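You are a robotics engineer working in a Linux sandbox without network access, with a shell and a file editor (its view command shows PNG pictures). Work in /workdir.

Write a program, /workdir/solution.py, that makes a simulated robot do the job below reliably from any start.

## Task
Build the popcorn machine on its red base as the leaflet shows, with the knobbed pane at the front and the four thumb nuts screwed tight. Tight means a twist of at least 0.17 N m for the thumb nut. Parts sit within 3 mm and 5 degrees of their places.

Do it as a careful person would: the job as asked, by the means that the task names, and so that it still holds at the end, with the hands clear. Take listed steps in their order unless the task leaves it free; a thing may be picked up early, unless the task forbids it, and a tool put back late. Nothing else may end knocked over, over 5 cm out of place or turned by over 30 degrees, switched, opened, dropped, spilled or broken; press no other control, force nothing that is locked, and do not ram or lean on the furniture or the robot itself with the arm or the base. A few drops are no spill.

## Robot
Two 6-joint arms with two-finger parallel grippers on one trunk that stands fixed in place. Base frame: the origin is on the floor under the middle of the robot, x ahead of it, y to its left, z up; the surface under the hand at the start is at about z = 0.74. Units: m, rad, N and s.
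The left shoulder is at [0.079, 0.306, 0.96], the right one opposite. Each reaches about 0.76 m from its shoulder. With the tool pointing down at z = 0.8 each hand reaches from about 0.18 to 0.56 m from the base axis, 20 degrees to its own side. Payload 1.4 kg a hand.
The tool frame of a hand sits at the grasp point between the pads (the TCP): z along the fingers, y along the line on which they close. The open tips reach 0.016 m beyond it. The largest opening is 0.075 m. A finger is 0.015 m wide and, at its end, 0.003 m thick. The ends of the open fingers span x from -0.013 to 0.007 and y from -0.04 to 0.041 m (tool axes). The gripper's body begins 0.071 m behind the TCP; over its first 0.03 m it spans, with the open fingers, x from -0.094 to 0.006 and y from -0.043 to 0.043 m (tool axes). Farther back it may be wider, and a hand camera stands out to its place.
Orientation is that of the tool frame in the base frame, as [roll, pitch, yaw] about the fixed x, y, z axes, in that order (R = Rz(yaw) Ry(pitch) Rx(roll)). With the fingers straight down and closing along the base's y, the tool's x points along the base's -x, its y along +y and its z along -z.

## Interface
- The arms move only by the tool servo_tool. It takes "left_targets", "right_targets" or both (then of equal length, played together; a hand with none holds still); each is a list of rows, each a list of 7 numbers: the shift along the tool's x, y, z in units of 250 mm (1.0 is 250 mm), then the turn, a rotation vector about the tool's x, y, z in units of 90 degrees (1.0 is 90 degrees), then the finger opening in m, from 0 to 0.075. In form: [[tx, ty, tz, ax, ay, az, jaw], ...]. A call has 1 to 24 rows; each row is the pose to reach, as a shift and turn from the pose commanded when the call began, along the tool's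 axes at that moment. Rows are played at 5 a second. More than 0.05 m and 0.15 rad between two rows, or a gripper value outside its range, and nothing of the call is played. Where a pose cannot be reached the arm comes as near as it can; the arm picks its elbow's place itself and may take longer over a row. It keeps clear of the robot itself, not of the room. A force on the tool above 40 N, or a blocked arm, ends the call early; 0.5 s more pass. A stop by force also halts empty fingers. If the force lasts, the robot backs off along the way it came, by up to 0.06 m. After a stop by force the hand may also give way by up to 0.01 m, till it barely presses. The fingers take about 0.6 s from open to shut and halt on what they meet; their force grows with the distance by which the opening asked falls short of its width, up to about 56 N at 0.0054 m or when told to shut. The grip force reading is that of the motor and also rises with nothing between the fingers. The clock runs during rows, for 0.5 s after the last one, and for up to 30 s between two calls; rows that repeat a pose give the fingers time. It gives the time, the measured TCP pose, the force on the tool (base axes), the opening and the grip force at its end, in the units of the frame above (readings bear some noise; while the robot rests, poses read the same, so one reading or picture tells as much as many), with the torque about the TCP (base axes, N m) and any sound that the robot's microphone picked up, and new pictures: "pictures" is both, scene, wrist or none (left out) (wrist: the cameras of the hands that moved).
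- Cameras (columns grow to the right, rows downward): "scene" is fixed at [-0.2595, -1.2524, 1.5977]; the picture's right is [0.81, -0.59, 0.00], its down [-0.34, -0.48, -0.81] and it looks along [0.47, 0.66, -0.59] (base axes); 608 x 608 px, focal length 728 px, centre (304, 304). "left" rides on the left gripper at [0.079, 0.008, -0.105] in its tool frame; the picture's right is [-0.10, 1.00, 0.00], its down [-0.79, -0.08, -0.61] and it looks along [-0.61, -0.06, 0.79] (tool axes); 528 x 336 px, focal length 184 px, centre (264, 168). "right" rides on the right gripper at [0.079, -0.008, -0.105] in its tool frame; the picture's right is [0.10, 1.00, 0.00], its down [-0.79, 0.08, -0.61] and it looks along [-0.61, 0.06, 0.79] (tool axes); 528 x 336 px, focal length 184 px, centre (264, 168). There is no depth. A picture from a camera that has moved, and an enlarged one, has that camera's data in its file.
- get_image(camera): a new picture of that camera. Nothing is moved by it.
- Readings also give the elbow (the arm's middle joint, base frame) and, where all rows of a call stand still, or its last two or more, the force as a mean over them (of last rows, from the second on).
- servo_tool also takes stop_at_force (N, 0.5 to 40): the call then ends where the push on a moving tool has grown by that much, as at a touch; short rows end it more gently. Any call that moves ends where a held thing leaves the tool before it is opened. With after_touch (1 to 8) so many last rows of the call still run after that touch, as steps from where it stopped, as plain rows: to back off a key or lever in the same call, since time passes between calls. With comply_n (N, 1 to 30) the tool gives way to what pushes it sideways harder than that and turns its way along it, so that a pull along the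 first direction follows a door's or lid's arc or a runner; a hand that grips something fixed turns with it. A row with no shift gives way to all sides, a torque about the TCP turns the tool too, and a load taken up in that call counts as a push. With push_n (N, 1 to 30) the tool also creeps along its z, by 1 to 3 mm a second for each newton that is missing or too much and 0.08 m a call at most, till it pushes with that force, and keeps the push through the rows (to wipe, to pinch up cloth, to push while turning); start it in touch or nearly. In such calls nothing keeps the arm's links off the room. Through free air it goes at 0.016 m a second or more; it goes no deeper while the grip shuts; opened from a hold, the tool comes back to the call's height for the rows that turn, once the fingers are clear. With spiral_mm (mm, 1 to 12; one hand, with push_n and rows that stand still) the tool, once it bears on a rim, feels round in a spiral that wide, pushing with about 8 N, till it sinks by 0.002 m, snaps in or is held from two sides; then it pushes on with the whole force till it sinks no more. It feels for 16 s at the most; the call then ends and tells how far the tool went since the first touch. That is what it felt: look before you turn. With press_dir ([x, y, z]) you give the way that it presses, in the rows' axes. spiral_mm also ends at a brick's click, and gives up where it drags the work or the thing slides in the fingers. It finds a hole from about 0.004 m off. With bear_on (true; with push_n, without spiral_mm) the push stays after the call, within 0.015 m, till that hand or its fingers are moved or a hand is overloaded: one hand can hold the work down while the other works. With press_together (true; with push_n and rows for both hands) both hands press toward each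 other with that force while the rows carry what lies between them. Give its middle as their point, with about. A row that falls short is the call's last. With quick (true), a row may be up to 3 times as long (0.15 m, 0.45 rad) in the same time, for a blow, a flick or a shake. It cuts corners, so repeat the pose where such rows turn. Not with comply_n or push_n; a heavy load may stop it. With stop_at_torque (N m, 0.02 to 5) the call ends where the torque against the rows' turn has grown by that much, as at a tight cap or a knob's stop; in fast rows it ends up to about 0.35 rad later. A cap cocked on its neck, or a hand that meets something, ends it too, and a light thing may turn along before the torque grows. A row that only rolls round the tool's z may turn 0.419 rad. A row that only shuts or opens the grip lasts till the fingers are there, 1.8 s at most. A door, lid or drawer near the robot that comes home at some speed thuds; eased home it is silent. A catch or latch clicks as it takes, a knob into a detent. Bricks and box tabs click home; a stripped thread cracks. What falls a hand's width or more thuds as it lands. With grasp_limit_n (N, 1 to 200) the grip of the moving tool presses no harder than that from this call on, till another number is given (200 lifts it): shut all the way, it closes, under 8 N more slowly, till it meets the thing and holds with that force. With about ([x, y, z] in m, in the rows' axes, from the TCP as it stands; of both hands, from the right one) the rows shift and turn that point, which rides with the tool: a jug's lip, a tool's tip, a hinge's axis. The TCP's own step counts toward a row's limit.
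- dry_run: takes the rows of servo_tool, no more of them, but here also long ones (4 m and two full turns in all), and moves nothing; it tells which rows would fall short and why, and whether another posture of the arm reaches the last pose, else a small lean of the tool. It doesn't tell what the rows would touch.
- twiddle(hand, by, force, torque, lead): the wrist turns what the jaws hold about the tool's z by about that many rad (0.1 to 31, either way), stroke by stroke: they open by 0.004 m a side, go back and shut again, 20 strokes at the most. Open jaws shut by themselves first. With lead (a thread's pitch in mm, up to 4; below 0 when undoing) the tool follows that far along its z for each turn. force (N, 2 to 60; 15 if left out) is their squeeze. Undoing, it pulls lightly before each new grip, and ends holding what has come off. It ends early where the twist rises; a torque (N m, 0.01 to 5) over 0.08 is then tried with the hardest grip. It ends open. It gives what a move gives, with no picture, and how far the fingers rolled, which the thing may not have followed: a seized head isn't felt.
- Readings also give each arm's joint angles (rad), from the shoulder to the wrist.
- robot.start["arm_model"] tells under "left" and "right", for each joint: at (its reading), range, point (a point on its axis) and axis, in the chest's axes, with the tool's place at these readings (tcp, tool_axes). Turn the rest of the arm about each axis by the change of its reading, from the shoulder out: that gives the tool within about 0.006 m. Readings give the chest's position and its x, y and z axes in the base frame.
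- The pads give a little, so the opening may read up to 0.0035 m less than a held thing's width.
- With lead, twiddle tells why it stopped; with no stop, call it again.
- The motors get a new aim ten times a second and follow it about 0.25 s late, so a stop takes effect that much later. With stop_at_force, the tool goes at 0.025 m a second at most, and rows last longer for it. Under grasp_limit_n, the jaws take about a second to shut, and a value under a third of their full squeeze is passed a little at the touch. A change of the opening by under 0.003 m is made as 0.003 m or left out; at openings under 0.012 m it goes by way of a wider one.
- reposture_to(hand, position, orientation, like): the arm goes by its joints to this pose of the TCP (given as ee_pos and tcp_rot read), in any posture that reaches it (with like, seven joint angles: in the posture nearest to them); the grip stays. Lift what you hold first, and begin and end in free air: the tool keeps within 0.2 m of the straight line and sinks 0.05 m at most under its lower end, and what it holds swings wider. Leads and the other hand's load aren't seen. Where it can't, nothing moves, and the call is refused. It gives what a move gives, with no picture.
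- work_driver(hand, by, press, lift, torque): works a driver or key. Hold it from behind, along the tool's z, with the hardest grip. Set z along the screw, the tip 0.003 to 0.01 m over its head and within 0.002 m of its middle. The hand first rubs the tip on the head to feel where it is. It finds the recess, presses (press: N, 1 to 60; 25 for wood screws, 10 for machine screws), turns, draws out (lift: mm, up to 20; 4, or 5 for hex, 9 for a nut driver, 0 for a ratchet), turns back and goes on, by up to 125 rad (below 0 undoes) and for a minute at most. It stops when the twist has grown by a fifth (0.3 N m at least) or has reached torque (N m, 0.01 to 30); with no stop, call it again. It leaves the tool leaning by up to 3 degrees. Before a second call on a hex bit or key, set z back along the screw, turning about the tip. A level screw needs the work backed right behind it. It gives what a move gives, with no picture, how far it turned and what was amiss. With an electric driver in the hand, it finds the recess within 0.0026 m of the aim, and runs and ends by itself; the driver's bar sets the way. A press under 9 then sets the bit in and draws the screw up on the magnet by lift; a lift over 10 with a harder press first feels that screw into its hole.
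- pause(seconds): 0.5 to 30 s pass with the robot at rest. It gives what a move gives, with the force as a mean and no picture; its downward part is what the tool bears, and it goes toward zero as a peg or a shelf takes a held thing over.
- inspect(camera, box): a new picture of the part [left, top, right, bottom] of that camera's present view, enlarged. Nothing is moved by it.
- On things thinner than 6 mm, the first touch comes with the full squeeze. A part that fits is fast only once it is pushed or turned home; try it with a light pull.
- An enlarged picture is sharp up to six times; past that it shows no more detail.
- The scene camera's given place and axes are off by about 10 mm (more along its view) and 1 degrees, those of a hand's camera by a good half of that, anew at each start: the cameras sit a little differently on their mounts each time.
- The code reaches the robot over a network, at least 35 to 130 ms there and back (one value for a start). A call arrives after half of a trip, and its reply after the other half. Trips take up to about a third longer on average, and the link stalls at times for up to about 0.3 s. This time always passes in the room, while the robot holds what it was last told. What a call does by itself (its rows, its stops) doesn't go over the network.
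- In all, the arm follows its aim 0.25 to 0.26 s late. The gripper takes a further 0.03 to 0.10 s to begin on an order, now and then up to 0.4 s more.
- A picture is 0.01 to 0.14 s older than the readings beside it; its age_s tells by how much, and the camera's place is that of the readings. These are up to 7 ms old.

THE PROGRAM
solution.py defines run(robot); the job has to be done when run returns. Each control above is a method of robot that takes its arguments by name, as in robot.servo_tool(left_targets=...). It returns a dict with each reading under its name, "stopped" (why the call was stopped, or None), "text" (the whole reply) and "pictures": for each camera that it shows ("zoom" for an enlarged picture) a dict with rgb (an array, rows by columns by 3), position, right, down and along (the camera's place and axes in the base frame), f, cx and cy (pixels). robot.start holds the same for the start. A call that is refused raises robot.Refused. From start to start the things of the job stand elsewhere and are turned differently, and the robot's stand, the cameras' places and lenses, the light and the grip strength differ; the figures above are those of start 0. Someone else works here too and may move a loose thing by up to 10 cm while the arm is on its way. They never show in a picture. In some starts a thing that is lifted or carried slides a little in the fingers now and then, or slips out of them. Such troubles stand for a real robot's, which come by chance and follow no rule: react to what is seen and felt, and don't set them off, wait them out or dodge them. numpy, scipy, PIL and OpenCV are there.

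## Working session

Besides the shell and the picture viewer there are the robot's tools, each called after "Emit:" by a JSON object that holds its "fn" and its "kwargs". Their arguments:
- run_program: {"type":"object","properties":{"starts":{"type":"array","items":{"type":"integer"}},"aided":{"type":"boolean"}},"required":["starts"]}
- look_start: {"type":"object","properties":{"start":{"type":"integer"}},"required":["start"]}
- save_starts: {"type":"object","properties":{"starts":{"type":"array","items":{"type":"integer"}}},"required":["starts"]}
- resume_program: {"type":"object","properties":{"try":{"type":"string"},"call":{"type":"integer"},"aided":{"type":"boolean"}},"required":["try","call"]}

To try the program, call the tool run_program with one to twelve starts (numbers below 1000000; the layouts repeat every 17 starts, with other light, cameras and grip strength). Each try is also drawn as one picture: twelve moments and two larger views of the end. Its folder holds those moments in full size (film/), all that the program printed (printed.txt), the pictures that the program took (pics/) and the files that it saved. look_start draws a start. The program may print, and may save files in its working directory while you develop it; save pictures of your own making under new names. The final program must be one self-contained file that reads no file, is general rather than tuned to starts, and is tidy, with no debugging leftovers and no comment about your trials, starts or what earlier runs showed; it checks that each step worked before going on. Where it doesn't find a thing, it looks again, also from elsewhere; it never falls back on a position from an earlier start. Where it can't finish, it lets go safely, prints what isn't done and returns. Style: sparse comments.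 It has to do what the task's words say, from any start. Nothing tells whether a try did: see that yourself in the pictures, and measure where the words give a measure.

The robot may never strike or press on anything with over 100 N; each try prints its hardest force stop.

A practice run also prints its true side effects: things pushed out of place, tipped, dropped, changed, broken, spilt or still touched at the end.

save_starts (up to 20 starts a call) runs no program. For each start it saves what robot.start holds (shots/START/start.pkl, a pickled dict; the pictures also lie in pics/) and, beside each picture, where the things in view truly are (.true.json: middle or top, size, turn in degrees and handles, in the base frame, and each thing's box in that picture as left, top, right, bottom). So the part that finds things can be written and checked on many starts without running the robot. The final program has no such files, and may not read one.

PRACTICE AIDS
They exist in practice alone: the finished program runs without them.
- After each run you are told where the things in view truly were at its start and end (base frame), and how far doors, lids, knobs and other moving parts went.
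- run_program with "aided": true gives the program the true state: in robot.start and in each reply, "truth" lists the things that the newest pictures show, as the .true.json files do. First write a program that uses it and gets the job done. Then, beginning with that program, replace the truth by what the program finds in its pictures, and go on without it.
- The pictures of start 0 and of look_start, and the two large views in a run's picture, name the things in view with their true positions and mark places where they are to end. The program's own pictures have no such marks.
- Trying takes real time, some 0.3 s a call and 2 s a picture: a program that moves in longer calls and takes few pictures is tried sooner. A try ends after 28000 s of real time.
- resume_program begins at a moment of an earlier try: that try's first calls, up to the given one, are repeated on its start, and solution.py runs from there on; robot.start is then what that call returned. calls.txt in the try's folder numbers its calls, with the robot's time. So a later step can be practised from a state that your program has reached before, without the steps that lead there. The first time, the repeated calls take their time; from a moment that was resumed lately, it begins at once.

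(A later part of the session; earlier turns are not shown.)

```bash
cd /workdir && cat src/74_handling.py
```

```text
# ---------------------------------------------------------------- looking, picking up and putting down

STEADY = spread_of(3, 4)
NUDGED = spread_of((6, 6, 2), (6, 6, 80))
GRIPPED = spread_of((4, 0.8, 4), (12, 80, 12))
LIFT, BACK = 0.04, 0.055


def up(height):
    return pose(np.asarray(height)[..., None] * Z)


def spun(angle):
    return upright((0, 0, 0), angle)


def turned(T, period):
    """All poses that are as good as T for a shape with this symmetry."""
    return T @ spun(np.arange(0, 2 * PI - 1e-6, period or PI / 12))


def around(point, size):
    return point + grid(*[(-size, size)] * 3).T


def in_hand(thing):
    """Where a held thing is expected, centred and square between the pads, and how far it may be from there."""
    hand, pinch = thing.carrier.pose(), thing.local @ thing.grip
    T = hand @ pose(-pinch[1, 3] * Y) @ about(pinch[:3, 3], np.cross(pinch[:3, 1], Y)) @ thing.local
    carry = lever(T[:3, 3] - hand[:3, 3]) @ np.kron(np.eye(2), hand[:3, :3])
    return T, carry @ GRIPPED @ carry.T + spread_of(0, (0, 0, 150 * (thing.name == 'stirrer')))


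def slips(thing):
    """Poses to which a held thing may have slid or swung between the pads."""
    hand = thing.carrier.pose()
    return [up(-drop) @ about(hand[:3, 3], swing * hand[:3, 1]) @ in_hand(thing)[0]
            for swing in (0, 0.2, -0.2, 0.45, -0.45) for drop in (0.008, 0.016, 0.024, 0.034) if drop < thing.shape.hull[:, 2].max() / 2]


def edge_on(thing, eyes):
    """How much too flat an angle these eyes have on a plate, to make it out."""
    ways = unit(apply(inv(thing.pose()), eyes) - thing.shape.hull.mean(0))
    return (0.55 - abs(ways[..., 1])).clip(0) * bool(thing.kind and thing.kind.passable)


def cheapest(costs, count):
    return np.unravel_index(np.argsort(costs, None)[:min(count, np.isfinite(costs).sum())], costs.shape)


def taking(T, grips):
    at = T @ grips
    return np.stack([at @ up(-BACK), at @ up(-BACK / 2), at, up(LIFT) @ at], -3)


def giving(T, grips, depth):
    at = T @ grips
    return np.stack([up(depth + 0.02) @ at, up(depth / 2) @ at, at, at @ up(-0.035)], -3)


class Handling(Scene):
    """Looks at single parts, picks them up and lets them go."""

    def match(self, views, prior, spread, others=()):
        """The best fit near the prior, or else near other poses; None if the pictures do not show the thing."""
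        best, bar = None, -1
        starts = [prior, prior, *nudge(prior, self.random.multivariate_normal(np.zeros(6), spread, 3)), *others]
        for k, T in enumerate(starts):
            found = fit(views, T, spread, 50) if k else fit(views, T, spread / 4, 20)
            worth = merit(found, prior if k < 5 else T, spread) - 0.04 * (k > 0) - 0.04 * (k >= 5)
            if worth > bar and found[1] > 0.38 and colour_match(views[0], found[0]) > 0.1:
                best, bar = found, worth
            if k and best and best[1] > 0.62:
                break
        seen(views, (best or found)[0], prior, best[1] if best else 0)
        return best

    def blind(self, arm, thing):
        return edge_on(thing, (arm.pose() @ arm.mount)[:3, 3]) > 0.33

    def look(self, arm, thing, spread=NUDGED):
        """Move the thing's estimate to where the arm's camera shows it; False if it does not."""
        if self.blind(arm, thing):
            return False
        pictures, prior, others = [arm.close_up(thing.points(0.015))], thing.pose(), ()
        if isinstance(thing.carrier, Arm):
            prior, spread = in_hand(thing)
            spread, others = spread + (arm is not thing.carrier) * 2 * STEADY, slips(thing)
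        found = self.match(self.views(thing.shape, pictures, thing), prior, spread, others)
        if found:
            thing.put(found[0], thing.carrier)
        return bool(found)

    def view(self, arm, thing, points, distance=0.24, across=0 * Z, ahead=()):
        """Take the camera to where it looks down on points of a thing, across a given line and out of the other arm's way."""
        draw, target, screens = self.random.uniform, points.mean(0), self.screens(arm, thing)
        pitch, far = draw(-0.4, 1.0, 3000), draw(0.95, 2.0, 3000) ** 2
        T = viewpoints(arm, target, far * distance, bearing(arm, target) + draw(-1.2, 1.2, 3000), pitch, draw(-0.8, 0.8, 3000))
        q, eyes = arm.joints(T)[0], (T @ arm.mount)[:, :3, 3]
        costs = 0.5 * (self.effort(arm, T[:, None]) + pitch) + 0.2 * norm(q - arm.q, axis=1) + 1.5 * far
        costs += 2 * (unit(eyes - target) @ across) ** 2 + 6 * edge_on(thing, eyes + thing.points().mean(0) - target)
        (ranked,), best = cheapest(costs, 3000), []
        while len(ranked) and len(best) < 60:
            some, ranked = ranked[:100], ranked[100:]
            balls = arm.balls(q[some], arm.jaw)
            room = np.min([self.apart(arm, *balls, theirs) for theirs in (self.other(arm).q, *ahead)], 0)
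            best += list(some[(self.clearance(arm, q[some], arm.jaw) > 0.035) & (room > 0.055)])
        if not best:
            raise Trouble('no view for the %s arm' % arm.name)
        hidden = np.array([1 - unhidden(points, eye, screens).mean() for eye in eyes[best]])
        k = np.argmin(costs[best] + 3 * hidden + draw(0, self.doubt, len(best)))
        log('view', arm.name, *(round(float(v[k]), 2) for v in (far[best] * distance, pitch[best], hidden, edge_on(thing, eyes[best]))))
        self.travel(arm, q[best[k]])

    def effort(self, arm, tools):
        """How awkward each run of tool poses is; infinite if out of reach."""
        q, room = arm.joints(tools)
        room = room.min(-1)
        return np.where(room > 0.03, 0.05 / room.clip(0.01) + 0.08 * (q[..., 4:] ** 2).sum(-1).mean(-1), np.inf)

    def crowding(self, arm, tools, jaw, skip=(), extra=()):
        """A cost for each run of tool poses that passes close to things; infinite if the hand would touch."""
        q, least = arm.joints(tools)[0], np.zeros(0)
        if len(q):
            least = self.clearance(arm, q.reshape(-1, 6), jaw, skip, partner=False, extra=extra).reshape(q.shape[:-1]).min(-1)
        return np.where(least > 0.0002, 0.002 / (least.clip(0) + 0.003), np.inf)

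    def grasp(self, arm, thing, grip):
        """Close the hand on a thing, with the tool at this pose in the thing's frame."""
        kind = thing.kind
        arm.jaw = kind.opening
        near = inv(grip) @ up(0.018) @ grip if thing is self.base else up(-0.018)
        stages = (up(-BACK), NUDGED), (near, STEADY + NUDGED / 16)
        if kind.passable:
            self.view(arm, thing, thing.points()[::6], 0.2)
            if not self.look(arm, thing, NUDGED + spread_of(0, 15)):
                raise Lost(thing)
        self.travel(arm, arm.joints(thing.pose() @ grip @ up(-BACK))[0])
        for standoff, spread in stages:
            arm.reach(thing.pose() @ grip @ standoff, 0.004)
            if kind.passable:
                continue
            before = thing.pose()
            if not self.look(arm, thing, spread):
                arm.line(before @ grip @ up(-BACK))
                raise Lost(thing)
            if norm(diff(thing.pose() @ grip, before @ grip)[:3]) > 0.003:
                arm.reach(thing.pose() @ grip @ standoff, 0.004)
        arm.reach(thing.pose() @ grip, 0.0025, 0.006)
        arm.grip(0, 6, grasp_limit_n=kind.squeeze)
        log('gap', thing.name, round(arm.gap * 1000, 1))
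        if not kind.least < arm.gap < kind.width + 0.004:
            arm.grip(kind.opening)
            arm.line(arm.pose() @ up(-BACK))
            raise Lost(thing)
        thing.put(thing.pose(), arm)
        thing.grip, arm.held = grip, thing
        thing.put(in_hand(thing)[0], arm)

    def check_hold(self, arm):
        """See how the thing lies in the hand; True if it has shifted there."""
        thing, before = arm.held, arm.held.pose()
        if not self.look(arm, thing) and not thing.kind.passable:
            log('not seen in hand')
        return norm(diff(thing.pose(), before)[:3]) > 0.005

    def pick(self, arm, thing, grip, lift=LIFT):
        self.rest(self.other(arm))
        if arm.held is thing:
            return
        self.grasp(arm, thing, grip)
        thing.home = thing.pose()
        raised = up(lift) @ thing.pose()
        for _ in range(3):
            arm.reach(raised @ inv(thing.local), 0.005)
            if not self.check_hold(arm):
                break

    def let_go(self, arm, carrier=None):
        thing = arm.held
        if thing.carrier is arm:
            thing.put(thing.pose(), carrier)
        arm.held, arm.sag = None, 0 * arm.sag
        arm.send([arm.q] * 4, arm.gap + 0.01)
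        arm.line(arm.pose() @ up(-0.035))

    def set_down(self, arm, T):
        thing = arm.held
        self.travel(arm, arm.joints(up(LIFT) @ T @ inv(thing.local))[0])
        self.check_hold(arm)
        arm.reach(up(0.01) @ T @ inv(thing.local), 0.003)
        arm.line(up(-0.002) @ T @ inv(thing.local), 0.004, force=-1.5 * Z, at=thing.local[:3, 3])
        self.let_go(arm)
        thing.put(pose((thing.pose() - T)[:3, 3] * (1, 1, 0)) @ T)
```

```bash
cd /workdir && cat src/80_job.py
```

```text
# ---------------------------------------------------------------- the job

ATTEMPTS = 8


class Job(Screwing):
    def seat(self, goal, depth):
        """Fit the held part at its goal, which lies this far below where it first meets its seat."""
        thing, rim = self.right.held, up(depth) @ goal
        self.approach(rim, depth)
        for attempt in range(4):
            if thing.name == 'post':
                started = self.tuck(rim, attempt)
            elif thing.kind.passable:
                started = self.slot(rim, thing.shape.hull[:, 0].max(), min(0.008, depth / 3), (-1) ** attempt)
            else:
                over = up(-0.004) @ self.hover(up(0.004) @ rim)
                started = not self.mates or self.settle(over, 0.003)
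            if started and self.sink(pose(self.lean(goal[:3, 3]) * (thing.name != 'roof')) @ goal, 1 if thing.kind.level > 0.06 else 4):
                return
            self.bear(between(self.where(), up(0.008) @ rim, 4 + int(depth / 0.01)))
        raise Trouble('the %s did not go in' % thing.name)

    def misfit(self, thing, goal):
        """How far a part on the base is from its goal; under 1 will do."""
        middle = thing.shape.hull[:, 2].max() / 2 * Z
        shift = (apply(thing.local, middle) - apply(goal, middle) - self.lean(apply(goal, middle))) @ goal[:3, :3]
        askew = wrap(yaw_of(inv(goal) @ thing.local), thing.shape.period) if thing.shape.period and thing.name != 'stirrer' else 0
        play = (7, 4.5) if thing.kind.passable else {'lid': 2.7, 'nut': 7}.get(thing.name, 4.5)
        return max(norm(shift[:2] / play) / MM, shift[2] / (0.003 if self.mates or thing.name == 'post' else 0.002), -shift[2] / 0.005,
                   norm(thing.local[:2, 2]) / 0.09, abs(askew) / (0.2 if thing.name == 'post' else 0.07))

    def sits(self, thing, goal):
        """Whether a part has come to rest at its goal; before saying no, both cameras look again from new places."""
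        for again in (False, True):
            for arm in (self.right, self.left) * again:
                self.rest(self.left)
                self.view(arm, thing, thing.points()[::6], 0.2)
            try:
                self.sight(thing)
            except Lost:
                if again:
                    raise
                continue
            log('PLACED', thing.name, diff(thing.local, goal) * 1000, round(self.misfit(thing, goal), 2))
            if self.misfit(thing, goal) < 1:
                return True
        return False

    def install(self, thing, goal, depth):
        if thing.name == 'nut':
            if thing.carrier is not self.base or not thing.turns or norm(diff(thing.local, goal)[:2]) > 0.008:
                self.fetch(thing, turned(up(0.005) @ goal, 0), depth, self.stroke_costs(goal))
                self.start_nut(goal, depth)
            self.tighten(thing, goal)
        elif thing.carrier is not self.base or self.misfit(thing, goal) > 1:
            goal = self.fetch(thing, turned(goal, thing.shape.period), depth)
            self.seat(goal, depth)
            self.let_go(self.right, self.base)
        if thing.turns < RUN_DOWN and not self.sits(thing, goal):
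            raise Trouble('the %s does not sit right' % thing.name)
        thing.fitted, thing.goal = True, goal
        thing.local = pose((thing.local - goal)[:3, 3] * (1, 1, 0) * (thing.name in ('roof', 'nut'))) @ goal
        self.rest(self.left)

    def back_off(self):
        for arm in sorted((self.left, self.right), key=lambda arm: bool(arm.held)):
            for _ in range(6 if arm.held else 2):
                if self.clearance(arm, arm.q, arm.gap, load=arm.held and (arm.held, arm.held.local))[0] > 0.012:
                    break
                arm.line(up(0.03) @ arm.pose() if arm.held else arm.pose() @ up(-0.03))

    def search(self, thing):
        """Look for a thing where it was, then round about there, then all over the table."""
        place, pictures = thing.pose()[:3, 3], []
        if thing.carrier is None:
            place = np.r_[place[:2], self.table]
        arms = sorted((self.left, self.right), key=lambda arm: norm(place - shoulder(arm.side)))
        for arm in arms:
            self.rest(arm)
        for arm in arms:
            try:
                self.view(arm, thing, around(place + 0.05 * Z, 0.03), 0.28)
            except Trouble:
                continue
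            pictures.append(arm.close_up(around(place, 0.13)))
            shot('lost_%d' % Spy.n, pictures[-1])
            shown = self.look(arm, thing, 2 * NUDGED)
            self.rest(arm)
            if shown:
                return
        for shift in (None, 0, 0.15):
            for arm in arms * (shift is not None):
                pictures += self.sweep(arm, shift)
                self.rest(arm)
            if Survey(self, pictures).locate(thing):
                return
        raise Trouble('the %s was not found again' % thing.name)

    def refind(self, thing):
        if isinstance(thing.carrier, Arm):
            self.travel(thing.carrier, thing.carrier.joints(up(0.02) @ thing.carrier.pose())[0])
            return
        if thing.dropped:
            below = upright((*thing.pose()[:2, 3], self.table + thing.kind.floor), yaw_of(thing.pose()))
            thing.local, thing.dropped = thing.home if norm((below - thing.home)[:2, 3]) < 0.02 else below, False
        self.search(thing)
        if thing.carrier is None and thing.name in ('nut', 'cup'):
            arm = min((self.left, self.right), key=lambda arm: norm(thing.pose()[:3, 3] - shoulder(arm.side)))
            self.view(arm, thing, thing.points(), 0.16)
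            picture = arm.close_up(thing.points(0.025))
            shot('posture_%d' % Spy.n, picture)
            Survey(self, [picture]).locate(thing)

    def persist(self, action, *arguments):
        """Carry a step through, getting clear and looking again whenever it fails."""
        lost = None
        for attempt in range(ATTEMPTS):
            self.doubt = min(0.2 * attempt, 0.8)
            try:
                if attempt:
                    self.back_off()
                if lost:
                    self.refind(lost)
                    lost = None
                return action(*arguments)
            except (Trouble, ValueError, self.right.robot.Refused) as trouble:
                log('TROUBLE', trouble, where_from(self))
                lost, last = getattr(trouble, 'thing', lost), trouble
        raise Trouble(last)

    def steps(self):
        """The leaflet's steps: part, its place on the base (mm), its turn, and how deep it goes in (mm)."""
        for name, z, depth in (('pan', -4, 58.5), ('heater', -0.8, 55), ('pot', 20.5, 34), ('stirrer', 24.6, 30), ('lid', 64.5, 4)):
            if min(self.take_costs(arm, self.named(name)[0]).min() for arm in (self.left, self.right)) == np.inf:
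                self.persist(self.bring_base)
            yield name, (0, 0, z), 0, depth
        self.persist(self.bring_base)
        self.persist(self.keep_in_reach, self.named('roof')[0], up(0.13), 0.017)
        sockets = sorted(SOCKETS, key=lambda at: -norm(apply(self.base.pose(), np.r_[at, 0] * MM) - shoulder(-1)))
        yield from (('post', (*at, -27), 0, 27) for at in sockets)
        yield from (('narrow pane', (way * sockets[0][0], 0, 0), PI / 2, 130) for way in (1, -1))
        yield from (('wide pane', (0, 65, 0), 0, 130), ('knobbed pane', (0, -65, 0), 0, 130), ('roof', (0, 0, 130), 0, 17))
        yield from (('nut', (*at, 138), 0, 9) for at in sockets)
        yield from (('cup', (0, 36, 119.7), 0, 18.3), ('sign', (0, -10, 143), 0, 15))

    def step(self, name, at, yaw, depth):
        thing = min((thing for thing in self.named(name) if not thing.fitted),
                    key=lambda thing: (name == 'nut' and min(self.take_costs(self.right, thing).min(), self.take_costs(self.left, thing).min() + 1),
                                       thing.pose()[0, 3]))
        goal = upright(np.array(at) * MM, yaw)
        self.mates = [mate for mate in self.things if mate.fitted and mate.name in WOBBLE
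                      and mate.distance(apply(self.base.pose() @ goal, thing.shape.hull)).min() < 0.011]
        if name == 'nut':
            self.mates = [*self.named('roof'), Thing('stud', stud_shape(), goal, self.base)]
        self.persist(self.install, thing, goal, depth * MM)

    def put_back(self, arm):
        """Set a held thing down where it was taken, or failing that on whatever is below it."""
        if arm.held and self.doubt < 0.3:
            self.rest(self.other(arm))
            self.set_down(arm, arm.held.home)
        elif arm.held:
            arm.line(up(self.table - arm.held.points()[:, 2].min()) @ arm.pose(), 0.005, stop_at_force=8)
            self.let_go(arm)

    def withdraw(self):
        """Put down whatever is still held and take both hands away."""
        for action in (self.put_back, self.rest):
            for arm in (self.left, self.right):
                try:
                    self.persist(action, arm)
                except Trouble as trouble:
                    print('While withdrawing:', trouble)


def run(robot):
    job = Job(robot)
    try:
        job.learn()
        for step in job.steps():
            job.step(*step)
    except Trouble as trouble:
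        print('Stopped:', trouble)
    job.withdraw()
    left = [thing.name for thing in job.things if thing.kind and not thing.fitted and thing.name != 'base']
    print('Not done: ' + (', '.join(left) or 'everything') if left or not job.named('nut') else 'The popcorn machine is built.')
```

```bash
cd /workdir && cat src/62_search.py src/64_kinds.py src/70_scene.py
```

```text
# ---------------------------------------------------------------- finding things on the table

CELL = 0.0025
AREA = np.array([(0.16, -0.84), (0.86, 0.54)])
LYING = spread_of((10, 10, 1.5), (6, 6, 150))
TUMBLED = spread_of((10, 10, 8), (80, 80, 200))
ROUGH = spread_of((20, 20, 15), (40, 40, 150))


def table_grey(pictures, table):
    points = grid(np.arange(0.3, 0.7, 0.01), np.arange(-0.6, 0.4, 0.01), [table]).T
    colours = np.concatenate([p.sample(p.project(points)[None])[0][p.shows(points, hand_screen(p))] for p in pictures])
    return np.median(colours[np.ptp(colours, axis=1) < 0.35 * colours.max(1)], 0)


class Survey:
    """Pictures of the table, seen as maps of edges and colours at any height."""

    def __init__(self, world, pictures):
        self.world, self.pictures, self.maps = world, pictures, {}
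        for picture in pictures:
            picture.place()
        self.cells = np.stack(np.meshgrid(*(np.arange(*span, CELL) for span in AREA.T), indexing='ij'), -1)

    def map(self, level):
        if level not in self.maps:
            points = np.dstack([self.cells, np.full(self.cells.shape[:2], self.world.table + level)])
            total, weights = 0, 1e-6
            for picture in self.pictures:
                coarse = points[::4, ::4]
                seen = picture.shows(coarse.reshape(-1, 3), hand_screen(picture)).reshape(coarse.shape[:2])
                seen = cv2.resize(cv2.erode(np.uint8(seen), np.ones((2, 2))), points.shape[1::-1], interpolation=cv2.INTER_NEAREST)
                pixels = picture.project(points)
                weight = np.float32(seen / norm(points - picture.T[:3, 3], axis=-1) ** 4)[..., None]
                total = total + weight * np.dstack([edge_field(picture.sample(pixels), 1), colour_scores(picture, pixels)])
                weights = weights + weight
            self.maps[level] = np.float32(total / weights)
        return self.maps[level]

    def propose(self, shape, level, count):
        """Upright poses at which the shape's edges and colours at that level fit the map best."""
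        lines = shape.lines[(abs(shape.lines[..., 2] - level) < 0.0035).all(1)]
        lengths = norm(lines[:, 1] - lines[:, 0], axis=1)
        index = np.repeat(np.arange(len(lines)), 1 + (lengths / CELL).astype(int))
        share = (np.arange(len(index)) - np.searchsorted(index, index) + 0.5) / np.bincount(index)[index]
        points = lines[index, 0] + share[:, None] * (lines[index, 1] - lines[index, 0])
        spots = shape.spots[abs(shape.spots[:, 2] - level) < 0.022]
        radius = norm(np.r_[points, spots[:, :3]][:, :2], axis=1).max()
        half, layers = int(radius / CELL) + 2, self.map(level)
        best, best_yaw = np.full(layers.shape[:2], -1.0), np.zeros(layers.shape[:2])
        for yaw in np.arange(0, shape.period + 1e-6, min(0.2, 0.009 / radius)):
            R, kernel = turn(2, yaw), np.zeros((2 * half + 1, 2 * half + 1, layers.shape[2]), np.float32)
            along = unit(lines[index, 1] - lines[index, 0]) @ R.T
            i, j = (np.round((points @ R.T)[:, :2] / CELL).astype(int) + half).T
            np.add.at(kernel[..., :2], (i, j), doubled(along * (1, -1, 0)) * 2 / len(points))
            i, j = (np.round((spots[:, :3] @ R.T)[:, :2] / CELL).astype(int) + half).T
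            np.add.at(kernel, (i, j, 2 + spots[:, 3].astype(int)), 1 / len(spots))
            response = sum(cv2.filter2D(layers[..., k], -1, kernel[..., k], borderType=cv2.BORDER_CONSTANT)
                           for k in range(layers.shape[2]) if kernel[..., k].any())
            best_yaw[response > best] = yaw
            best = np.maximum(best, response)
        return [upright((*self.cells[i, j], self.world.table), best_yaw[i, j]) for j, i in peaks_of(best, count, 9)]

    def judge(self, shape, T, thing=None, spread=LYING, count=3):
        """The pose fitted in the pictures that show the place best, and how well it looks there."""
        points, ranked = apply(T, shape.hull[::max(1, len(shape.hull) // 40)]), []
        for picture in self.pictures:
            if picture.shows(points).mean() > 0.4:
                screens = hand_screen(picture) + self.world.screens(picture.arm, thing)
                ranked.append((picture.shows(points, screens).mean() ** 2 / norm(picture.T[:3, 3] - T[:3, 3]), picture, screens))
        results = []
        for worth, picture, screens in sorted(ranked, key=lambda item: -item[0])[:count]:
            view = (shape, picture, screens)
            fitted, score = fit([view], T, spread, 50 if spread is ROUGH else 12)[:2]
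            results.append((score * colour_match(view, fitted), worth, fitted))
        if not results:
            return 0.0, T
        score = np.average([r[0] for r in results], weights=[r[1] + 1e-6 for r in results])
        return score, max(results, key=lambda r: r[0] * r[1])[2]

    def find(self, kind, spread=LYING, thing=None, fall=None):
        """The likeliest place where a thing of this kind stands, or lies after a fall, as (score, pose)."""
        found, rest = [], pose(kind.floor * Z) if fall is None else fall
        outline = Shape(2 * PI if abs(rest[2, 2]) < 0.9 else kind.shape.period).add(kind.shape, rest)
        long = fall is not None and kind.level > 0.1
        turns = 1 if outline.period < 2 * PI else 2 if long or fall is None else 6
        for T in self.propose(outline, kind.level if fall is None else outline.hull[:, 2].max() - 0.003, 30):
            middle = apply(T, [(0, 0, 0.008 + 0.02 * long)])
            if len(found) < 5 * turns and all(other.distance(middle)[0] > 0.004 for other in self.world.things if other is not thing):
                found += [self.judge(kind.shape, T @ upright((0, 0, 0), 2 * PI * k / turns) @ rest, thing, spread) for k in range(turns)]
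        return max(found, key=lambda r: r[0], default=(0.0, None))

    def locate(self, thing):
        """Put a thing where and how the pictures show it; False if they do not."""
        found = [self.find(thing.kind, thing=thing), *(self.find(thing.kind, TUMBLED, thing, fall) for fall in thing.kind.falls)]
        log('locate', thing.name, [(round(score, 2), T is not None and diff(T, thing.pose())[:3] * 1000) for score, T in found])
        # A nut that is upside down shows all the edges of an upright one, and more.
        score, T = max(found, key=lambda r: r[0] and r[0] * (1.2 if r[1][2, 2] < -0.9 else 1))
        if score > 0.25:
            thing.put(T)
        return score > 0.25

# ---------------------------------------------------------------- the parts and where to grip them

def degrees(first, last, step):
    return np.radians(np.arange(first, last + 1e-6, step))


def round_grips(z, tilts):
    heading, tilt = grid(degrees(0, 345, 15), tilts)
    return tool(z * MM * Z, heading, tilt), 0.3 * abs(tilt - 0.15)


def flat_grips(points, tilts, headings=(0, PI)):
    index, heading, tilt = grid(range(len(points)), headings, tilts)
    points = np.array(points, float)[index.astype(int)]
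    return tool(points[:, :3] * MM, heading, tilt), points[:, 3] + 0.3 * abs(tilt - 0.1)


def wall_grips(radius, z, angles, tilts, cost=0.0):
    poses, costs = flat_grips([(0, radius, z, cost)], tilts)
    return (upright((0, 0, 0), angles)[:, None] @ poses).reshape(-1, 4, 4), np.tile(costs, len(angles))


def joined(*families):
    return tuple(np.concatenate(column) for column in zip(*families))


def toppled(shape, tilt):
    """The pose of a shape that has tipped by this angle and rests over the origin."""
    hull = shape.hull @ turn(0, tilt).T
    return pose(-np.r_[(hull.min(0) + hull.max(0))[:2] / 2, hull[:, 2].min()], turn(0, tilt))


class Kind:
    """A shape, its level that shows best from above, grips with their costs and the width they close on, and how it may fall."""

    def __init__(self, shape, level, width, grips, floor=0.0, squeeze=200, falls=()):
        self.shape, self.level, self.width, self.floor = shape, level * MM, width * MM, floor * MM
        self.falls = [toppled(shape, np.radians(tilt)) for tilt in falls]
        self.grips, self.costs = grips
        self.opening, self.least = min(self.width + 0.018, OPEN), max(self.width - 0.0065, 0.0008)
        self.squeeze, self.passable = squeeze, level > 60 and width < 5


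def plate_grips(a, z, lower):
    """Grips on the top edge of an upright plate, and on its sides at these heights."""
    top = [(x, 0, z, abs(x) / 250) for x in np.linspace(12 - a / 2, a / 2 - 12, 7)]
    sides = [flat_grips([(x, 0, low, 0.4) for low in lower], degrees(45, 105, 15), [heading])
             for x, heading in ((10 - a / 2, 0), (a / 2 - 10, PI))]
    return joined(flat_grips(top, degrees(-30, 70, 10)), *sides)


def pane_kind(a, knob=False):
    return Kind(pane_shape(a, knob), 129, 3, plate_grips(a, 119, (70, 95, 115)))


def socket_grips():
    walls = [([(i * 94.1, j * 65, -8, 0) for i, j in CORNERS], (-PI / 2, PI / 2)), ([(i * 80, j * 79.1, -8, 0) for i, j in CORNERS], (0, PI))]
    poses, costs = joined(*(flat_grips(points, degrees(14, 34, 10), headings) for points, headings in walls))
    return poses @ pose((-0.0005, 0, -0.016)), costs


def post_grips():
    """Grips across a standing post, and shallow ones for a post that lies on the table."""
    headings = degrees(0, 270, 90)
    shallow, costs = flat_grips([(0, 0, z, 1.5) for z in (60, 80, 100, 120, 140)], degrees(40, 100, 10), headings)
    return joined(flat_grips([(0, 0, z, abs(z - 130) / 500) for z in (70, 100, 130, 150)], degrees(-30, 100, 10), headings),
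                  (shallow @ pose(-0.0095 * Z), costs))


TILTS = degrees(-20, 50, 10)
KINDS = {
    'base': Kind(base_shape(), 50, 7.8, socket_grips(), floor=50),
    'pan': Kind(pan_shape(), 20, 3, joined(wall_grips(47.5, 22, np.array([0, PI]), TILTS),
                                           wall_grips(62.5, 22, np.array([1, 3]) * PI / 2, TILTS, 0.2))),
    'heater': Kind(heater_shape(), 22, 51, round_grips(20, TILTS)),
    'pot': Kind(pot_shape(), 48, 4, wall_grips(42.5, 48, degrees(0, 345, 15), TILTS)),
    'stirrer': Kind(stirrer_shape(), 8, 18, round_grips(29, TILTS)),
    'lid': Kind(lid_shape(), 7, 21, round_grips(31, TILTS)),
    'post': Kind(post_shape(), 157, 20, post_grips(), falls=[90]),
    'narrow pane': pane_kind(118),
    'wide pane': pane_kind(148),
    'knobbed pane': pane_kind(148, True),
    'roof': Kind(roof_shape(), 8, 16, flat_grips([(x, -10, 27, abs(x) / 100) for x in (-20, 0, 20)], TILTS)),
    'nut': Kind(nut_shape(), 14, 24.6, round_grips(19.5, TILTS), falls=[90, 180]),
    'cup': Kind(cup_shape(), 42, 40, round_grips(44, TILTS), squeeze=12, falls=[67, 107]),
    'sign': Kind(sign_shape(), 62, 4, plate_grips(110, 56, [48])),
}
RACKS = (
    ('pane rack', pane_rack(), 0.134, [('sign', (0, 0, 13)), ('knobbed pane', (0, 50, 5)), ('narrow pane', (0, 100, 5)),
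                                       ('narrow pane', (0, 150, 5)), ('wide pane', (0, 200, 5))]),
    ('post rack', post_rack(), 0.163, [('post', (0, y, 6)) for y in (-90, -30, 30, 90)]),
)


# ---------------------------------------------------------------- learning the scene

def viewpoints(arm, target, distance, heading, pitch, roll):
    """Tool poses from which the camera sees the target beside the fingers."""
    R = tool(np.zeros(3), heading, pitch, roll)[..., :3, :3]
    return pose(target - R @ (-np.sin(0.3), 0, np.cos(0.3)) * distance[:, None] - R @ arm.mount[:3, 3], R)


def bearing(arm, point):
    return np.arctan2(*(point - shoulder(arm.side))[1::-1])


class Scene(World):
    """Calibrates the arms and finds the parts."""

    def add(self, name, T):
        thing = Thing(name, KINDS[name].shape, T)
        thing.kind = KINDS[name]
        self.things.append(thing)
        return thing

    def named(self, name):
        return [thing for thing in self.things if thing.name == name]

    def rest(self, arm):
        q = inverse(tool(shoulder(arm.side) + (0.12, 0.2 * arm.side, 0.1), 1.03 * arm.side, 0.5), arm.side)[0]
        if norm(q - arm.q) > 0.1:
            self.travel(arm, q)

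    def sweep(self, arm, shift=0.0):
        """Pictures of the table from above, on this arm's side."""
        pictures, (width, height) = [], arm.view_size()
        if arm.jaw < OPEN and not arm.held:
            arm.grip(OPEN)
        for heading in np.array((-0.15, -0.9) if arm is self.left else (-0.7, -0.1, 0.55)) + shift:
            for r, z, pitch in ((0.26, 1.0, 0.05), (0.32, 1.1, 0.45)):
                p = shoulder(arm.side) * (1, 1, 0) + turn(2, heading) @ (r, 0, z)
                T = tool(p + np.arange(0, 0.12, 0.02)[:, None] * Z, heading, pitch + np.arange(6) * 0.12)
                q, room = inverse(T, arm.side)
                usable = np.flatnonzero((room > 0.03) & (self.clearance(arm, q, OPEN) > 0.025))
                if len(usable):
                    self.travel(arm, q[usable[0]])
                    pictures += [arm.photo([left * width, 0, (left + 0.5) * width, height / 2]) for left in (0.04, 0.46)]
        return pictures

    def finger_pictures(self, arm):
        width, height = arm.view_size()
        pictures = []
        for jaw in (0, OPEN):
            arm.grip(jaw, 7)
            pictures.append(arm.photo([0.3 * width, 0.3 * height, 0.7 * width, 0.7 * height]))
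        return pictures

    def circle_round(self, arm, T, count=10):
        """Pictures of the base from postures that differ as much as they can."""
        draw, target = self.random.uniform, T[:3, 3]
        q, room = arm.joints(viewpoints(arm, target, draw(0.24, 0.42, 3000), bearing(arm, target) + draw(-1.3, 1.3, 3000),
                                        draw(-0.2, 0.9, 3000), draw(-2, 2, 3000)))
        q = q[room > 0.15][:300]
        q = q[self.clearance(arm, q, OPEN) > 0.03]
        chosen, pictures = list(q[:1]), []
        while 0 < len(chosen) < count:
            chosen.append(q[norm((q[:, None] - chosen) * (3, 1, 1, 1, 1.3, 0.7), axis=2).min(1).argmax()])
        while chosen:
            try:
                self.travel(arm, chosen.pop(int(norm(arm.q - chosen, axis=1).argmin())))
                pictures.append(arm.close_up(target + grid((-0.12, 0.12), (-0.12, 0.12), (-0.02, 0.02)).T))
            except Trouble:
                continue
        self.rest(arm)
        return pictures

    def calibrate(self, T, mounts):
        """Work out both arms' errors from views of the base; gives the base's pose and those views."""
        arms, shape = [self.left, self.right], KINDS['base'].shape
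        pictures = [picture for arm in arms for picture in self.circle_round(arm, T)]
        for spread, reach in ((spread_of(20, 40), 100), (spread_of(4, 10), 30), (spread_of(3, 10), 15)):
            sightings = []
            for picture in pictures:
                picture.place()
                seen, score, information, _ = fit([(shape, picture, hand_screen(picture))], T, spread, reach)
                if score > 0.5:
                    sightings.append((picture, seen, information))
            if len(sightings) < 6:
                raise Trouble('the base was not seen often enough')
            T, misfits = solve_arms(arms, mounts, sightings, T, self.table)
        if min(sum(p.arm is arm and m < 6 for (p, _, _), m in zip(sightings, misfits)) for arm in arms) < 7:
            raise Trouble('the views of the base disagree')
        return T, pictures

    def facing(self, T, pictures):
        """The base's pose, turned so that the label is at its front."""
        redness = []
        for way in (1, -1):
            points, scores = apply(T, grid((-70, -40, 30, 75), [-83.5 * way], (-10, -36)).T * MM), [0.5]
            for picture in pictures:
                picture.place()
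                if unit(picture.T[:3, 3] - points.mean(0)) @ T[:3, 1] * way < -0.15:
                    seen = picture.shows(points, hand_screen(picture))
                    scores += list(colour_scores(picture, picture.project(points)[None])[0, seen, 0])
            redness.append(np.mean(scores))
        return T @ upright((0, 0, 0), PI * (redness[0] > redness[1]))

    def learn(self):
        arms, mounts = (self.left, self.right), {}
        self.things = [Thing('unseen', Shape().block(700, 1800, 0, 190), pose((0.6, 0, self.table)))]
        for arm in arms:
            self.rest(arm)
        for attempt in range(3):
            pictures = []
            for arm in arms:
                own = self.sweep(arm, 0.15 * attempt * (-1) ** attempt)
                arm.grey, pictures = table_grey(own, self.table), pictures + own
                mount, score = find_mount(self.finger_pictures(arm))
                if score > 0.6:
                    arm.mount = mounts[arm] = mount
                self.rest(arm)
            unseen, self.things = self.things, []
            try:
                T = Survey(self, [p for p in pictures if p.arm is self.right]).find(KINDS['base'], ROUGH)[1]
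                self.things = unseen
                if T is None:
                    raise Trouble('the base was not found')
                T, views = self.calibrate(T, mounts)
                self.table, self.things = T[2, 3] - BASE_TOP, []
                self.base = self.add('base', self.facing(T, pictures + views))
                self.take_stock(Survey(self, pictures))
                return
            except Trouble as trouble:
                print('Looking again:', trouble)
                self.things = unseen
        raise Trouble('not all parts were found')

    def take_stock(self, survey):
        for name, rack, level, slots in RACKS:
            whole = Shape(rack.period).add(rack)
            for kind, at in slots:
                whole.add(KINDS[kind].shape, pose(np.array(at) * MM))
            score, T = survey.find(Kind(whole, level / MM, 0, (None, None)))
            if score < 0.2:
                raise Trouble('the %s was not found' % name)
            self.things.append(Thing(name, rack, T))
            for kind, at in slots:
                self.add(kind, T @ pose(np.array(at) * MM))
        self.fence_leaflet(survey)
        for name in ('roof', 'pan', 'pot', 'lid', 'heater', 'cup', 'stirrer', 'nut', 'nut', 'nut', 'nut'):
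            score, T = survey.find(KINDS[name])
            if score < 0.25:
                raise Trouble('the %s was not found' % name)
            self.add(name, T)
        parts = [thing for thing in self.things if thing.kind]
        self.table_edge = min(apply(part.pose(), part.shape.hull)[:, 0].min() for part in parts) - 0.01

    def fence_leaflet(self, survey):
        """The leaflet on its stand shows as a large, pale, printed patch at the back."""
        layers = survey.map(0.008)
        pale = (layers[..., 2 + COLOURS.index('cream')] > 0.7) & (survey.cells[..., 0] > 0.55)
        pale = cv2.morphologyEx(cv2.morphologyEx(np.uint8(pale), cv2.MORPH_OPEN, np.ones((3, 3))), cv2.MORPH_CLOSE, np.ones((9, 9)))
        count, labels, stats, _ = cv2.connectedComponentsWithStats(pale)
        patches = [labels == k for k in range(1, count) if stats[k, cv2.CC_STAT_AREA] * CELL ** 2 > 0.012 and stats[k, cv2.CC_STAT_WIDTH] * CELL > 0.25]
        for patch in sorted(patches, key=lambda patch: -norm(layers[patch, :2], axis=1).sum()):
            points = survey.cells[patch]
            front, (right, left) = np.percentile(points[:, 0], 2), np.percentile(points[:, 1], (1, 99))
            fence = Thing('leaflet', Shape(), pose((front, (left + right) / 2, self.table)))
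            for k in range(4):
                fence.shape.block(200, (left - right) / MM, 0, 70 + 60 * k, (100 + 25 * k, 0))
            log('leaflet', fence.pose()[:3, 3] * 1000, round(norm(layers[patch, :2], axis=1).sum()), min(fence.distance(thing.points()).min() for thing in self.things))
            if min(fence.distance(thing.points()).min() for thing in self.things) > 0:
                return self.things.append(fence)
```

```bash
cd /workdir && cat src/78_assembly.py src/79_screwing.py
```

```text
# ---------------------------------------------------------------- fitting the parts

SLACK = spread_of(0.15, 1.5)
PLACED = spread_of(3, 30)
WOBBLE = {'post': spread_of(0.3, 11), 'roof': spread_of((1.2, 1.2, 0.4), (3, 3, 10)), 'stud': spread_of((2, 2, 1), 3)}


def circling(count, turns):
    angles = np.arange(count) * 2 * PI * turns / count
    return np.c_[np.cos(angles), np.sin(angles), 0 * angles] * np.minimum(1, np.arange(count)[::-1, None] / 3)


class Fitting(Moving):
    """Fits the part in the right hand; poses and forces are in the base's frame, points in the part's."""

    def where(self):
        return inv(self.base.pose()) @ self.right.held.pose()

    def tool_for(self, T):
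        return self.base.pose() @ T @ inv(self.right.held.local)

    def bear(self, poses, force=0 * Z, at=0 * Z):
        if not self.right.steer(self.tool_for(poses), force @ self.base.pose()[:3, :3].T, apply(self.right.held.local, at)):
            raise Trouble('the right arm was stopped')

    def lean(self, point):
        """How far the mates stand from their goals near this point."""
        shifts, weights = [0 * Z], [1]
        for mate in [mate for mate in self.mates if mate.name == self.mates[-1].name]:
            near = apply(inv(mate.goal), point).clip(mate.shape.hull.min(0), mate.shape.hull.max(0))
            shifts.append(apply(mate.local, near) - apply(mate.goal, near))
            weights.append((norm(apply(mate.goal, near) - point) + 0.01) ** -4)
        return np.average(shifts, 0, weights) * (1, 1, 0)

    def sight(self, thing, at=0 * Z):
        """Measure the base, a part and its mates with both cameras; the left camera's own error is worked out with them."""
        bodies, focus = [self.base, thing, *self.mates], apply(thing.pose(), at)
        level = upright((*self.base.pose()[:2, 3], self.table + BASE_TOP), yaw_of(self.base.pose()))
        priors, spreads = zip((level, STEADY), in_hand(thing) if self.right.held is thing else (thing.pose(), PLACED),
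                              *((level @ mate.local, WOBBLE[mate.name]) for mate in self.mates))
        total = np.linalg.inv(block_diag(*spreads, 2 * STEADY))
        pulls, maps, shown = np.zeros(len(total)), np.eye(len(total)).reshape(len(bodies) + 1, 6, -1), set()
        for k in range(2, len(bodies)):
            maps[k, :, :6] = lever(priors[k][:3, 3] - level[:3, 3])
        watched = bodies[any(mate.name == 'roof' for mate in self.mates):]
        for arm in (self.right, self.left):
            pictures = [arm.close_up(np.concatenate([body.points(0.008) for body in watched])), arm.close_up(around(focus, 0.025))]
            for k in (0, *range(2, len(bodies)), 1):
                body, prior = bodies[k], priors[k]
                if body not in watched or self.blind(arm, body):
                    continue
                depends = maps[k] + lever(prior[:3, 3] - focus) @ maps[-1] * (arm is self.left)
                gain = np.linalg.solve(total, depends.T).T
                found = self.match(self.views(body.shape, pictures, body), nudge(prior, gain @ pulls),
                                   spreads[k] / (6 if body in shown else 2) + gain @ depends.T,
                                   slips(thing) if body is self.right.held and body not in shown else ())
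                if found:
                    T, _, information, pull = found
                    damped = depends.T @ np.linalg.inv(2 * np.eye(6) + information @ SLACK)
                    total += damped @ information @ depends
                    pulls += damped @ (pull + information @ diff(T, prior))
                    shown.add(body)
        if shown <= {thing} or thing not in shown:
            raise Lost(self.base if shown <= {thing} else thing)
        steps = maps @ np.linalg.solve(total, pulls)
        log('   sight', *(diff(nudge(prior, step), body.pose()) * 1000 for body, prior, step in zip(bodies[:2], priors, steps)), steps[-1] * 1000)
        for body, prior, step in zip(bodies, priors, steps):
            body.put(nudge(prior, step), body.carrier)
        log('   leans', [self.lean(apply(mate.goal, mate.shape.hull[:, 2].max() * Z))[:2] * 1000 for mate in self.mates])

    def hover(self, wanted, at=0 * Z, tolerance=0.002):
        """Bring the held part to a pose, by sight; gives that pose as shifted with the mates."""
        thing = self.right.held
        target = pose(self.lean(apply(wanted, at))) @ wanted
        for _ in range(4):
            self.right.reach(self.tool_for(target), 0.004, 0.008)
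            self.sight(thing, at)
            if not thing.shape.period:
                respin = spun(yaw_of(inv(self.where()) @ wanted))
                thing.local, thing.grip = thing.local @ respin, inv(respin) @ thing.grip
            target = pose(self.lean(apply(wanted, at))) @ wanted
            miss = diff(self.where() @ pose(at), target @ pose(at))
            log('hover', miss * 1000)
            miss = norm(miss * (1, 1, 0.5, 0.05, 0.05, 0.05))
            if miss < tolerance:
                break
        if miss > 2 * tolerance:
            raise Trouble('the %s could not be held over its place' % thing.name)
        return target

    def approach(self, rim, depth):
        """Hold the part over its seat, with the left camera watching its foot."""
        arm, thing = self.right, self.right.held
        self.rest(self.left)
        height = next((h for h in (0.055, 0.04) if thing.kind.passable and np.isfinite(self.awkwardness(up(h) @ rim))), 0.025)
        self.travel(arm, arm.joints(self.tool_for(up(height) @ rim))[0])
        watched = apply(self.base.pose() @ up(0.003) @ rim, thing.foot())
        tools = self.tool_for(up(np.array([0, -depth / 2, -depth])) @ rim)
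        self.view(self.left, thing, watched, 0.2, unit(watched.mean(0) - (arm.pose() @ arm.mount)[:3, 3]),
                  arm.joints(np.r_[tools, tools[2:] @ up(-0.035)])[0])
        if thing.kind.passable:
            self.sight(thing)
        self.check_hold(arm)
        self.hover(up(0.015) @ rim, tolerance=0.005)

    def awkwardness(self, T):
        tools = self.tool_for(T)[None, None]
        return (self.effort(self.right, tools) + self.crowding(self.right, tools, self.right.gap, [self.right.held]))[0]

    def tuck(self, rim, attempt):
        """Start a square foot in its socket: lean it, dip the low corner in, slide that home and straighten up."""
        side = self.right.held.grip[:3, 1]
        corners = [0.01 * (i * np.cross(side, Z) + j * side) for i, j in CORNERS]
        leanings = [rim @ about(corner, np.cross(Z, unit(corner)) * 0.14) for corner in corners]
        (usable,) = cheapest(np.array([self.awkwardness(T) for T in leanings]) + 0.3 * (CORNERS[:, 0] < 0), 3)
        if not len(usable):
            raise Trouble('there is no room to lean the post')
        corner, leaning = corners[usable[attempt % len(usable)]], leanings[usable[attempt % len(usable)]]
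        toward = rim[:3, :3] @ unit(corner)
        short = pose(-0.004 * toward) @ leaning
        self.hover(up(0.003) @ short, corner)
        self.bear(between(up(0.003) @ short, up(-0.002) @ short, 6), np.linspace(0, -1.5, 6)[:, None] * Z, corner)
        log('  landed', (apply(self.where(), corner) - apply(rim, corner)) * 1000, toward, self.right.force())
        self.bear(between(up(-0.002) @ short, up(-0.003) @ leaning, 8), np.linspace(0.2, 1.5, 8)[:, None] * toward - 1.5 * Z, corner)
        log('  slid', (apply(self.where(), corner) - apply(rim, corner)) * 1000)
        twist = spun(0.025 * circling(16, 4)[:, 0])
        self.bear(between(up(-0.003) @ leaning, up(-0.006) @ rim, 16) @ twist, np.linspace(1.2, 0.3, 16)[:, None] * toward - 2 * Z, corner)
        log('  straight', diff(self.where(), rim) * 1000)
        return norm(diff(self.where(), rim)[:2]) < 0.004

    def catch(self, T, corner, way, bias=0 * Z):
        """Lower a corner into its groove; if it lands beside it, push it across till it drops in."""
        spot, along, stray = apply(T, corner), np.cross(way, Z), 0.0
        self.bear(between(self.where(), up(-0.004) @ T, 6), np.linspace(0, 1, 6)[:, None] * bias, corner)
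        if (apply(self.where(), corner) - spot) @ way > 0.003:
            way = -way
        for push in np.arange(0, 3.1, 0.3):
            moved = apply(self.where(), corner) - spot
            log('  catch', round(push, 1), round(moved @ way * 1000, 1), moved * 1000, self.right.force())
            if moved[2] < -0.0035 or moved @ way > 0.008:
                return abs(moved @ way) < 0.008
            stray = np.clip(stray + 0.6 * moved @ along, -0.003, 0.003)
            aim = (moved @ way + 0.001) * way - stray * along + (min(moved[2], 0.001) - 0.003) * Z
            self.bear([pose(aim) @ T] * 2, bias + push * way - 1.2 * Z, corner)
        return False

    def lodge(self, T, corner, along, across):
        """Press a pane's end against its post and work it from side to side; True if it has gone home in the groove."""
        sway = circling(18, 2)[:, 1:2] * across
        self.bear(pose(0.0035 * sway + 0.002 * along) @ between(self.where(), T, 18), 0.5 * along + 0.4 * sway, corner)
        moved = apply(self.where(), corner) - apply(T, corner)
        log('  lodged', round(moved @ along * 1000, 1), round(moved @ across * 1000, 1), round(moved[2] * 1000, 1))
        return moved @ along > -0.0005 and abs(moved @ across) < 0.006

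    def slot(self, rim, half, dip, way):
        """Start a plate in its grooves: first the end under the hand, with the other lifted clear of its stud, then that."""
        plate = self.right.held
        rigid, side = plate.name == 'sign', np.sign(plate.grip[0, 3] - 0.02 * plate.grip[0, 2])
        end, tilt = min(itertools.product((1, -1), (0.12,) if rigid else (0.2, 0.16)),
                        key=lambda lean: self.awkwardness(rim @ about(lean[0] * half * X, lean[0] * lean[1] * Y)) - 0.4 * lean[0] * side - 9 * lean[1])
        first, along, across, inset = end * half * X, end * rim[:3, 0], way * rim[:3, 1], 0.002 if rigid else 0.0008
        start = pose(0.003 * Z - inset * (along + across)) @ rim @ about(first, tilt * end * Y)
        log('  slot', end, tilt, way)
        if not self.catch(up(-0.003) @ self.hover(start, first), first, across):
            return False
        raised = about(first, 0.0015 / half * end * Y)
        dipped = rim @ about(-first, dip / (2 * half) * end * Y) @ about(first, inset / (2 * half) * way * end * Z) @ raised
        if not rigid and not self.lodge(dipped, first, along, across):
            return False
        over = self.hover(pose((0.0017 if rigid else 0.0007) * along) @ dipped, -first, 0.003 if rigid else 0.002)
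        log('  second', (apply(self.where(), -first) - apply(over, -first)) * 1000, (apply(self.where(), first) - apply(rim, first)) * 1000, along, across)
        return self.catch(over @ inv(raised), -first, across, 0.8 * rigid * along)

    def above(self, T):
        """How far the highest corner of the held part still is above where it would be at T."""
        hull = self.right.held.shape.hull
        return (apply(self.where(), hull) - apply(T, hull))[:, 2].max()

    def settle(self, T, deep):
        """Land the held part at T and circle ever wider, bearing lightly, till all of it has dropped this deep."""
        self.bear(between(self.where(), up(-deep - 0.0015) @ T, 5))
        for radius in (3, 4, 5, 6, 7):
            log('  settle', radius, round(-self.above(T) * 1000, 1), diff(self.where(), T) * 1000, self.right.force())
            if self.above(T) < -deep:
                break
            T = pose((self.where() - T)[:3, 3] * (0.3, 0.3, 0)) @ T
            rounds = radius * MM * circling(16, 1.75) + (min(self.above(T), 0) - 0.0003 * radius) * Z
            self.bear(pose(rounds) @ T @ spun(0.015 * circling(16, 4)[:, 0]), -2 * Z)
        return self.above(T) < -deep

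    def sink(self, goal, sway):
        """Lower the held part to its goal by stages, circling where it sticks; True once it is there."""
        stalls = 0
        for _ in range(16):
            strength, low = min(0.3 + 0.35 * stalls, 1), max(self.above(goal) - (0.015 if stalls else 0.03), 0)
            heights = np.r_[np.linspace(self.where()[2, 3] - goal[2, 3], low, 6)[1:], [low] * 8 * bool(stalls or not low)]
            rounds = circling(len(heights), len(heights) / 6)
            self.bear(up(heights) @ goal @ spun(0.02 * strength * rounds[:, 0]), rounds * sway * strength - (2 + 2 * strength) * Z)
            log('  sunk', stalls, diff(self.where(), goal) * 1000)
            if stalls and self.where()[2, 3] - goal[2, 3] < (0.0038 if self.mates else 0.002):
                foot = self.right.held.foot()
                return norm((apply(self.where(), foot) - apply(goal, foot))[:, :2], axis=1).max() < 0.008
            stalls = stalls + 1 if not low or self.above(goal) > low + 0.006 else 0
            if stalls == 4:
                break
        return False


# ---------------------------------------------------------------- the thumb nuts

TIGHT = 0.32
WRIST_FRICTION = 0.11
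NUT_OPENING = 0.037
RUN_DOWN = 4.5


class Screwing(Fitting):
    def stroke(self, goal, tilt):
        """The longest run of tool poses, at this tilt, that turns a nut at this goal clockwise."""
        place, arm = (self.base.pose() @ goal)[:3, 3], self.right
        tools = tool(place + 0.0205 * Z, bearing(arm, place) - degrees(-150, 150, 7.5), np.full(41, tilt))
        free = self.effort(arm, up(np.array([0, 0.03]))[None] @ tools[:, None]) < 1.0
        free[free] = np.isfinite(self.crowding(arm, up(0.002) @ tools[free][:, None], NUT_OPENING, self.named('nut')))
        return max((tools[i:j] for i, j in np.flatnonzero(np.diff(np.r_[0, free, 0])).reshape(-1, 2)), key=len, default=tools[:0])[:24]

    def stroke_costs(self, goal):
        """For each grip on a nut, how short a stroke it allows."""
        lengths = np.array([len(self.stroke(goal, tilt)) for tilt in TILTS])
        log('strokes', lengths)
        costs = np.where(lengths > 6, 1.2 * (1 - lengths / max(lengths.max(), 1)) + 0.5 * (TILTS > 0.65), np.inf)
        return np.resize(costs, len(KINDS['nut'].grips))

    def on_stud(self, height):
        self.sight(self.right.held)
        offset = diff(self.where(), self.mates[-1].local)
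        log('  PROBE', offset[:3] * 1000)
        return norm(offset[:2]) < 0.003 and offset[2] < height

    def start_nut(self, goal, depth):
        """Set the held nut on its stud and give it a first turn."""
        arm, nut, stud = self.right, self.right.held, self.mates[-1]
        tools = self.stroke(goal, np.arccos(-nut.grip[2, 2]) * -np.sign(nut.grip[2, 0]))
        if len(tools) < 5:
            raise Trouble('there is no room to turn the nut')
        poses = goal @ spun(yaw_of(inv(self.base.pose() @ goal) @ tools @ inv(nut.grip)))
        self.approach(up(depth) @ poses[0], depth)
        for _ in range(5):
            over = self.hover(up(depth + 0.003) @ poses[0], tolerance=0.0015)
            self.settle(up(stud.local[2, 3] + depth - over[2, 3]) @ over, 0.0015)
            if self.on_stud(depth - 0.001):
                break
            self.bear(between(self.where(), up(0.002) @ over, 4))
            if self.on_stud(depth + 0.0005):
                break
        else:
            raise Trouble('the nut missed its stud')
        poses = up(-0.001) @ pose(self.where()[:3, 3] - goal[:3, 3]) @ poses
        self.rest(self.left)
        arm.grip(0, 2, grasp_limit_n=15)
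        self.bear(poses, -2.5 * Z)
        log('  nut turned', diff(self.where(), goal)[:3] * 1000, arm.torque)
        self.let_go(arm, self.base)
        nut.turns = len(poses) / 48

    def pinch(self, nut, squeeze):
        self.right.grip(0, 2, grasp_limit_n=squeeze)
        if not nut.kind.least < self.right.gap < nut.kind.width + 0.004:
            self.right.grip(NUT_OPENING)
            raise Lost(nut)

    def wring(self, tools):
        """Turn on in small steps, feeling the twist; True once it is enough."""
        arm, angle, twists = self.right, 0.0, [0, 0]
        while angle < 0.13 * (len(tools) - 1) and arm.gap > KINDS['nut'].least:
            arm.steer([about(tools[0, :3, 3], -angle * Z) @ tools[0]] * 2, -0.7 * Z)
            twists.append(arm.torque[2] - WRIST_FRICTION)
            twist = np.mean(twists[-3:])
            log('   wring', round(angle * 1000), round(-diff(arm.pose(), tools[0])[5] * 1000), round(arm.torque[2], 2), diff(arm.pose(), tools[0])[:3] * 1000, round(arm.gap * 1000, 1))
            if twist > TIGHT or (angle > 0.4 and twist < 0.05):
                return twist > TIGHT
            angle += min((TIGHT - twist) / 7 + 0.01, 0.035)
        return False

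    def tighten(self, nut, goal):
        """Run the nut down with a light grip till it binds, then wring it with a hard one."""
        arm, lengths = self.right, [len(self.stroke(goal, tilt)) - 8 * abs(tilt) for tilt in TILTS[:-1]]
        tools = self.stroke(pose(self.lean(goal[:3, 3])) @ goal, TILTS[np.argmax(lengths)])
        self.rest(self.left)
        arm.jaw = NUT_OPENING
        self.travel(arm, arm.joints(up(0.03) @ tools[0])[0])
        binds = bound = tight = False
        for count in range(int(12 * 48 / len(tools))):
            if norm(diff(arm.pose(), tools[0])[:3]) > 0.002:
                arm.reach(tools[0], 0.002, 0.006)
            self.pinch(nut, 200 if binds else 14)
            if binds:
                tight, bound, binds = self.wring(tools), True, False
            else:
                binds = not arm.steer(tools[1:], -0.7 * Z, stop_at_torque=0.1) or arm.torque[2] > WRIST_FRICTION + 0.1
                log('  stroke', count, len(tools), round(arm.torque[2], 2), round(arm.gap * 1000, 1), diff(arm.pose(), tools[-1]) * 1000)
            done = norm(diff(tools, arm.pose())[:, 3:], axis=1).argmin()
            nut.turns += done / 48
            arm.grip(NUT_OPENING, 3)
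            if tight:
                break
            arm.steer(tools[done::-1])
        arm.line(up(0.03) @ arm.pose())
        nut.local = pose(self.lean(goal[:3, 3]) + 0.003 * Z * (not bound)) @ goal
        log('turns', nut.turns, tight)
        if not tight:
            nut.turns *= bound
            raise Trouble('the nut did not come tight')
```

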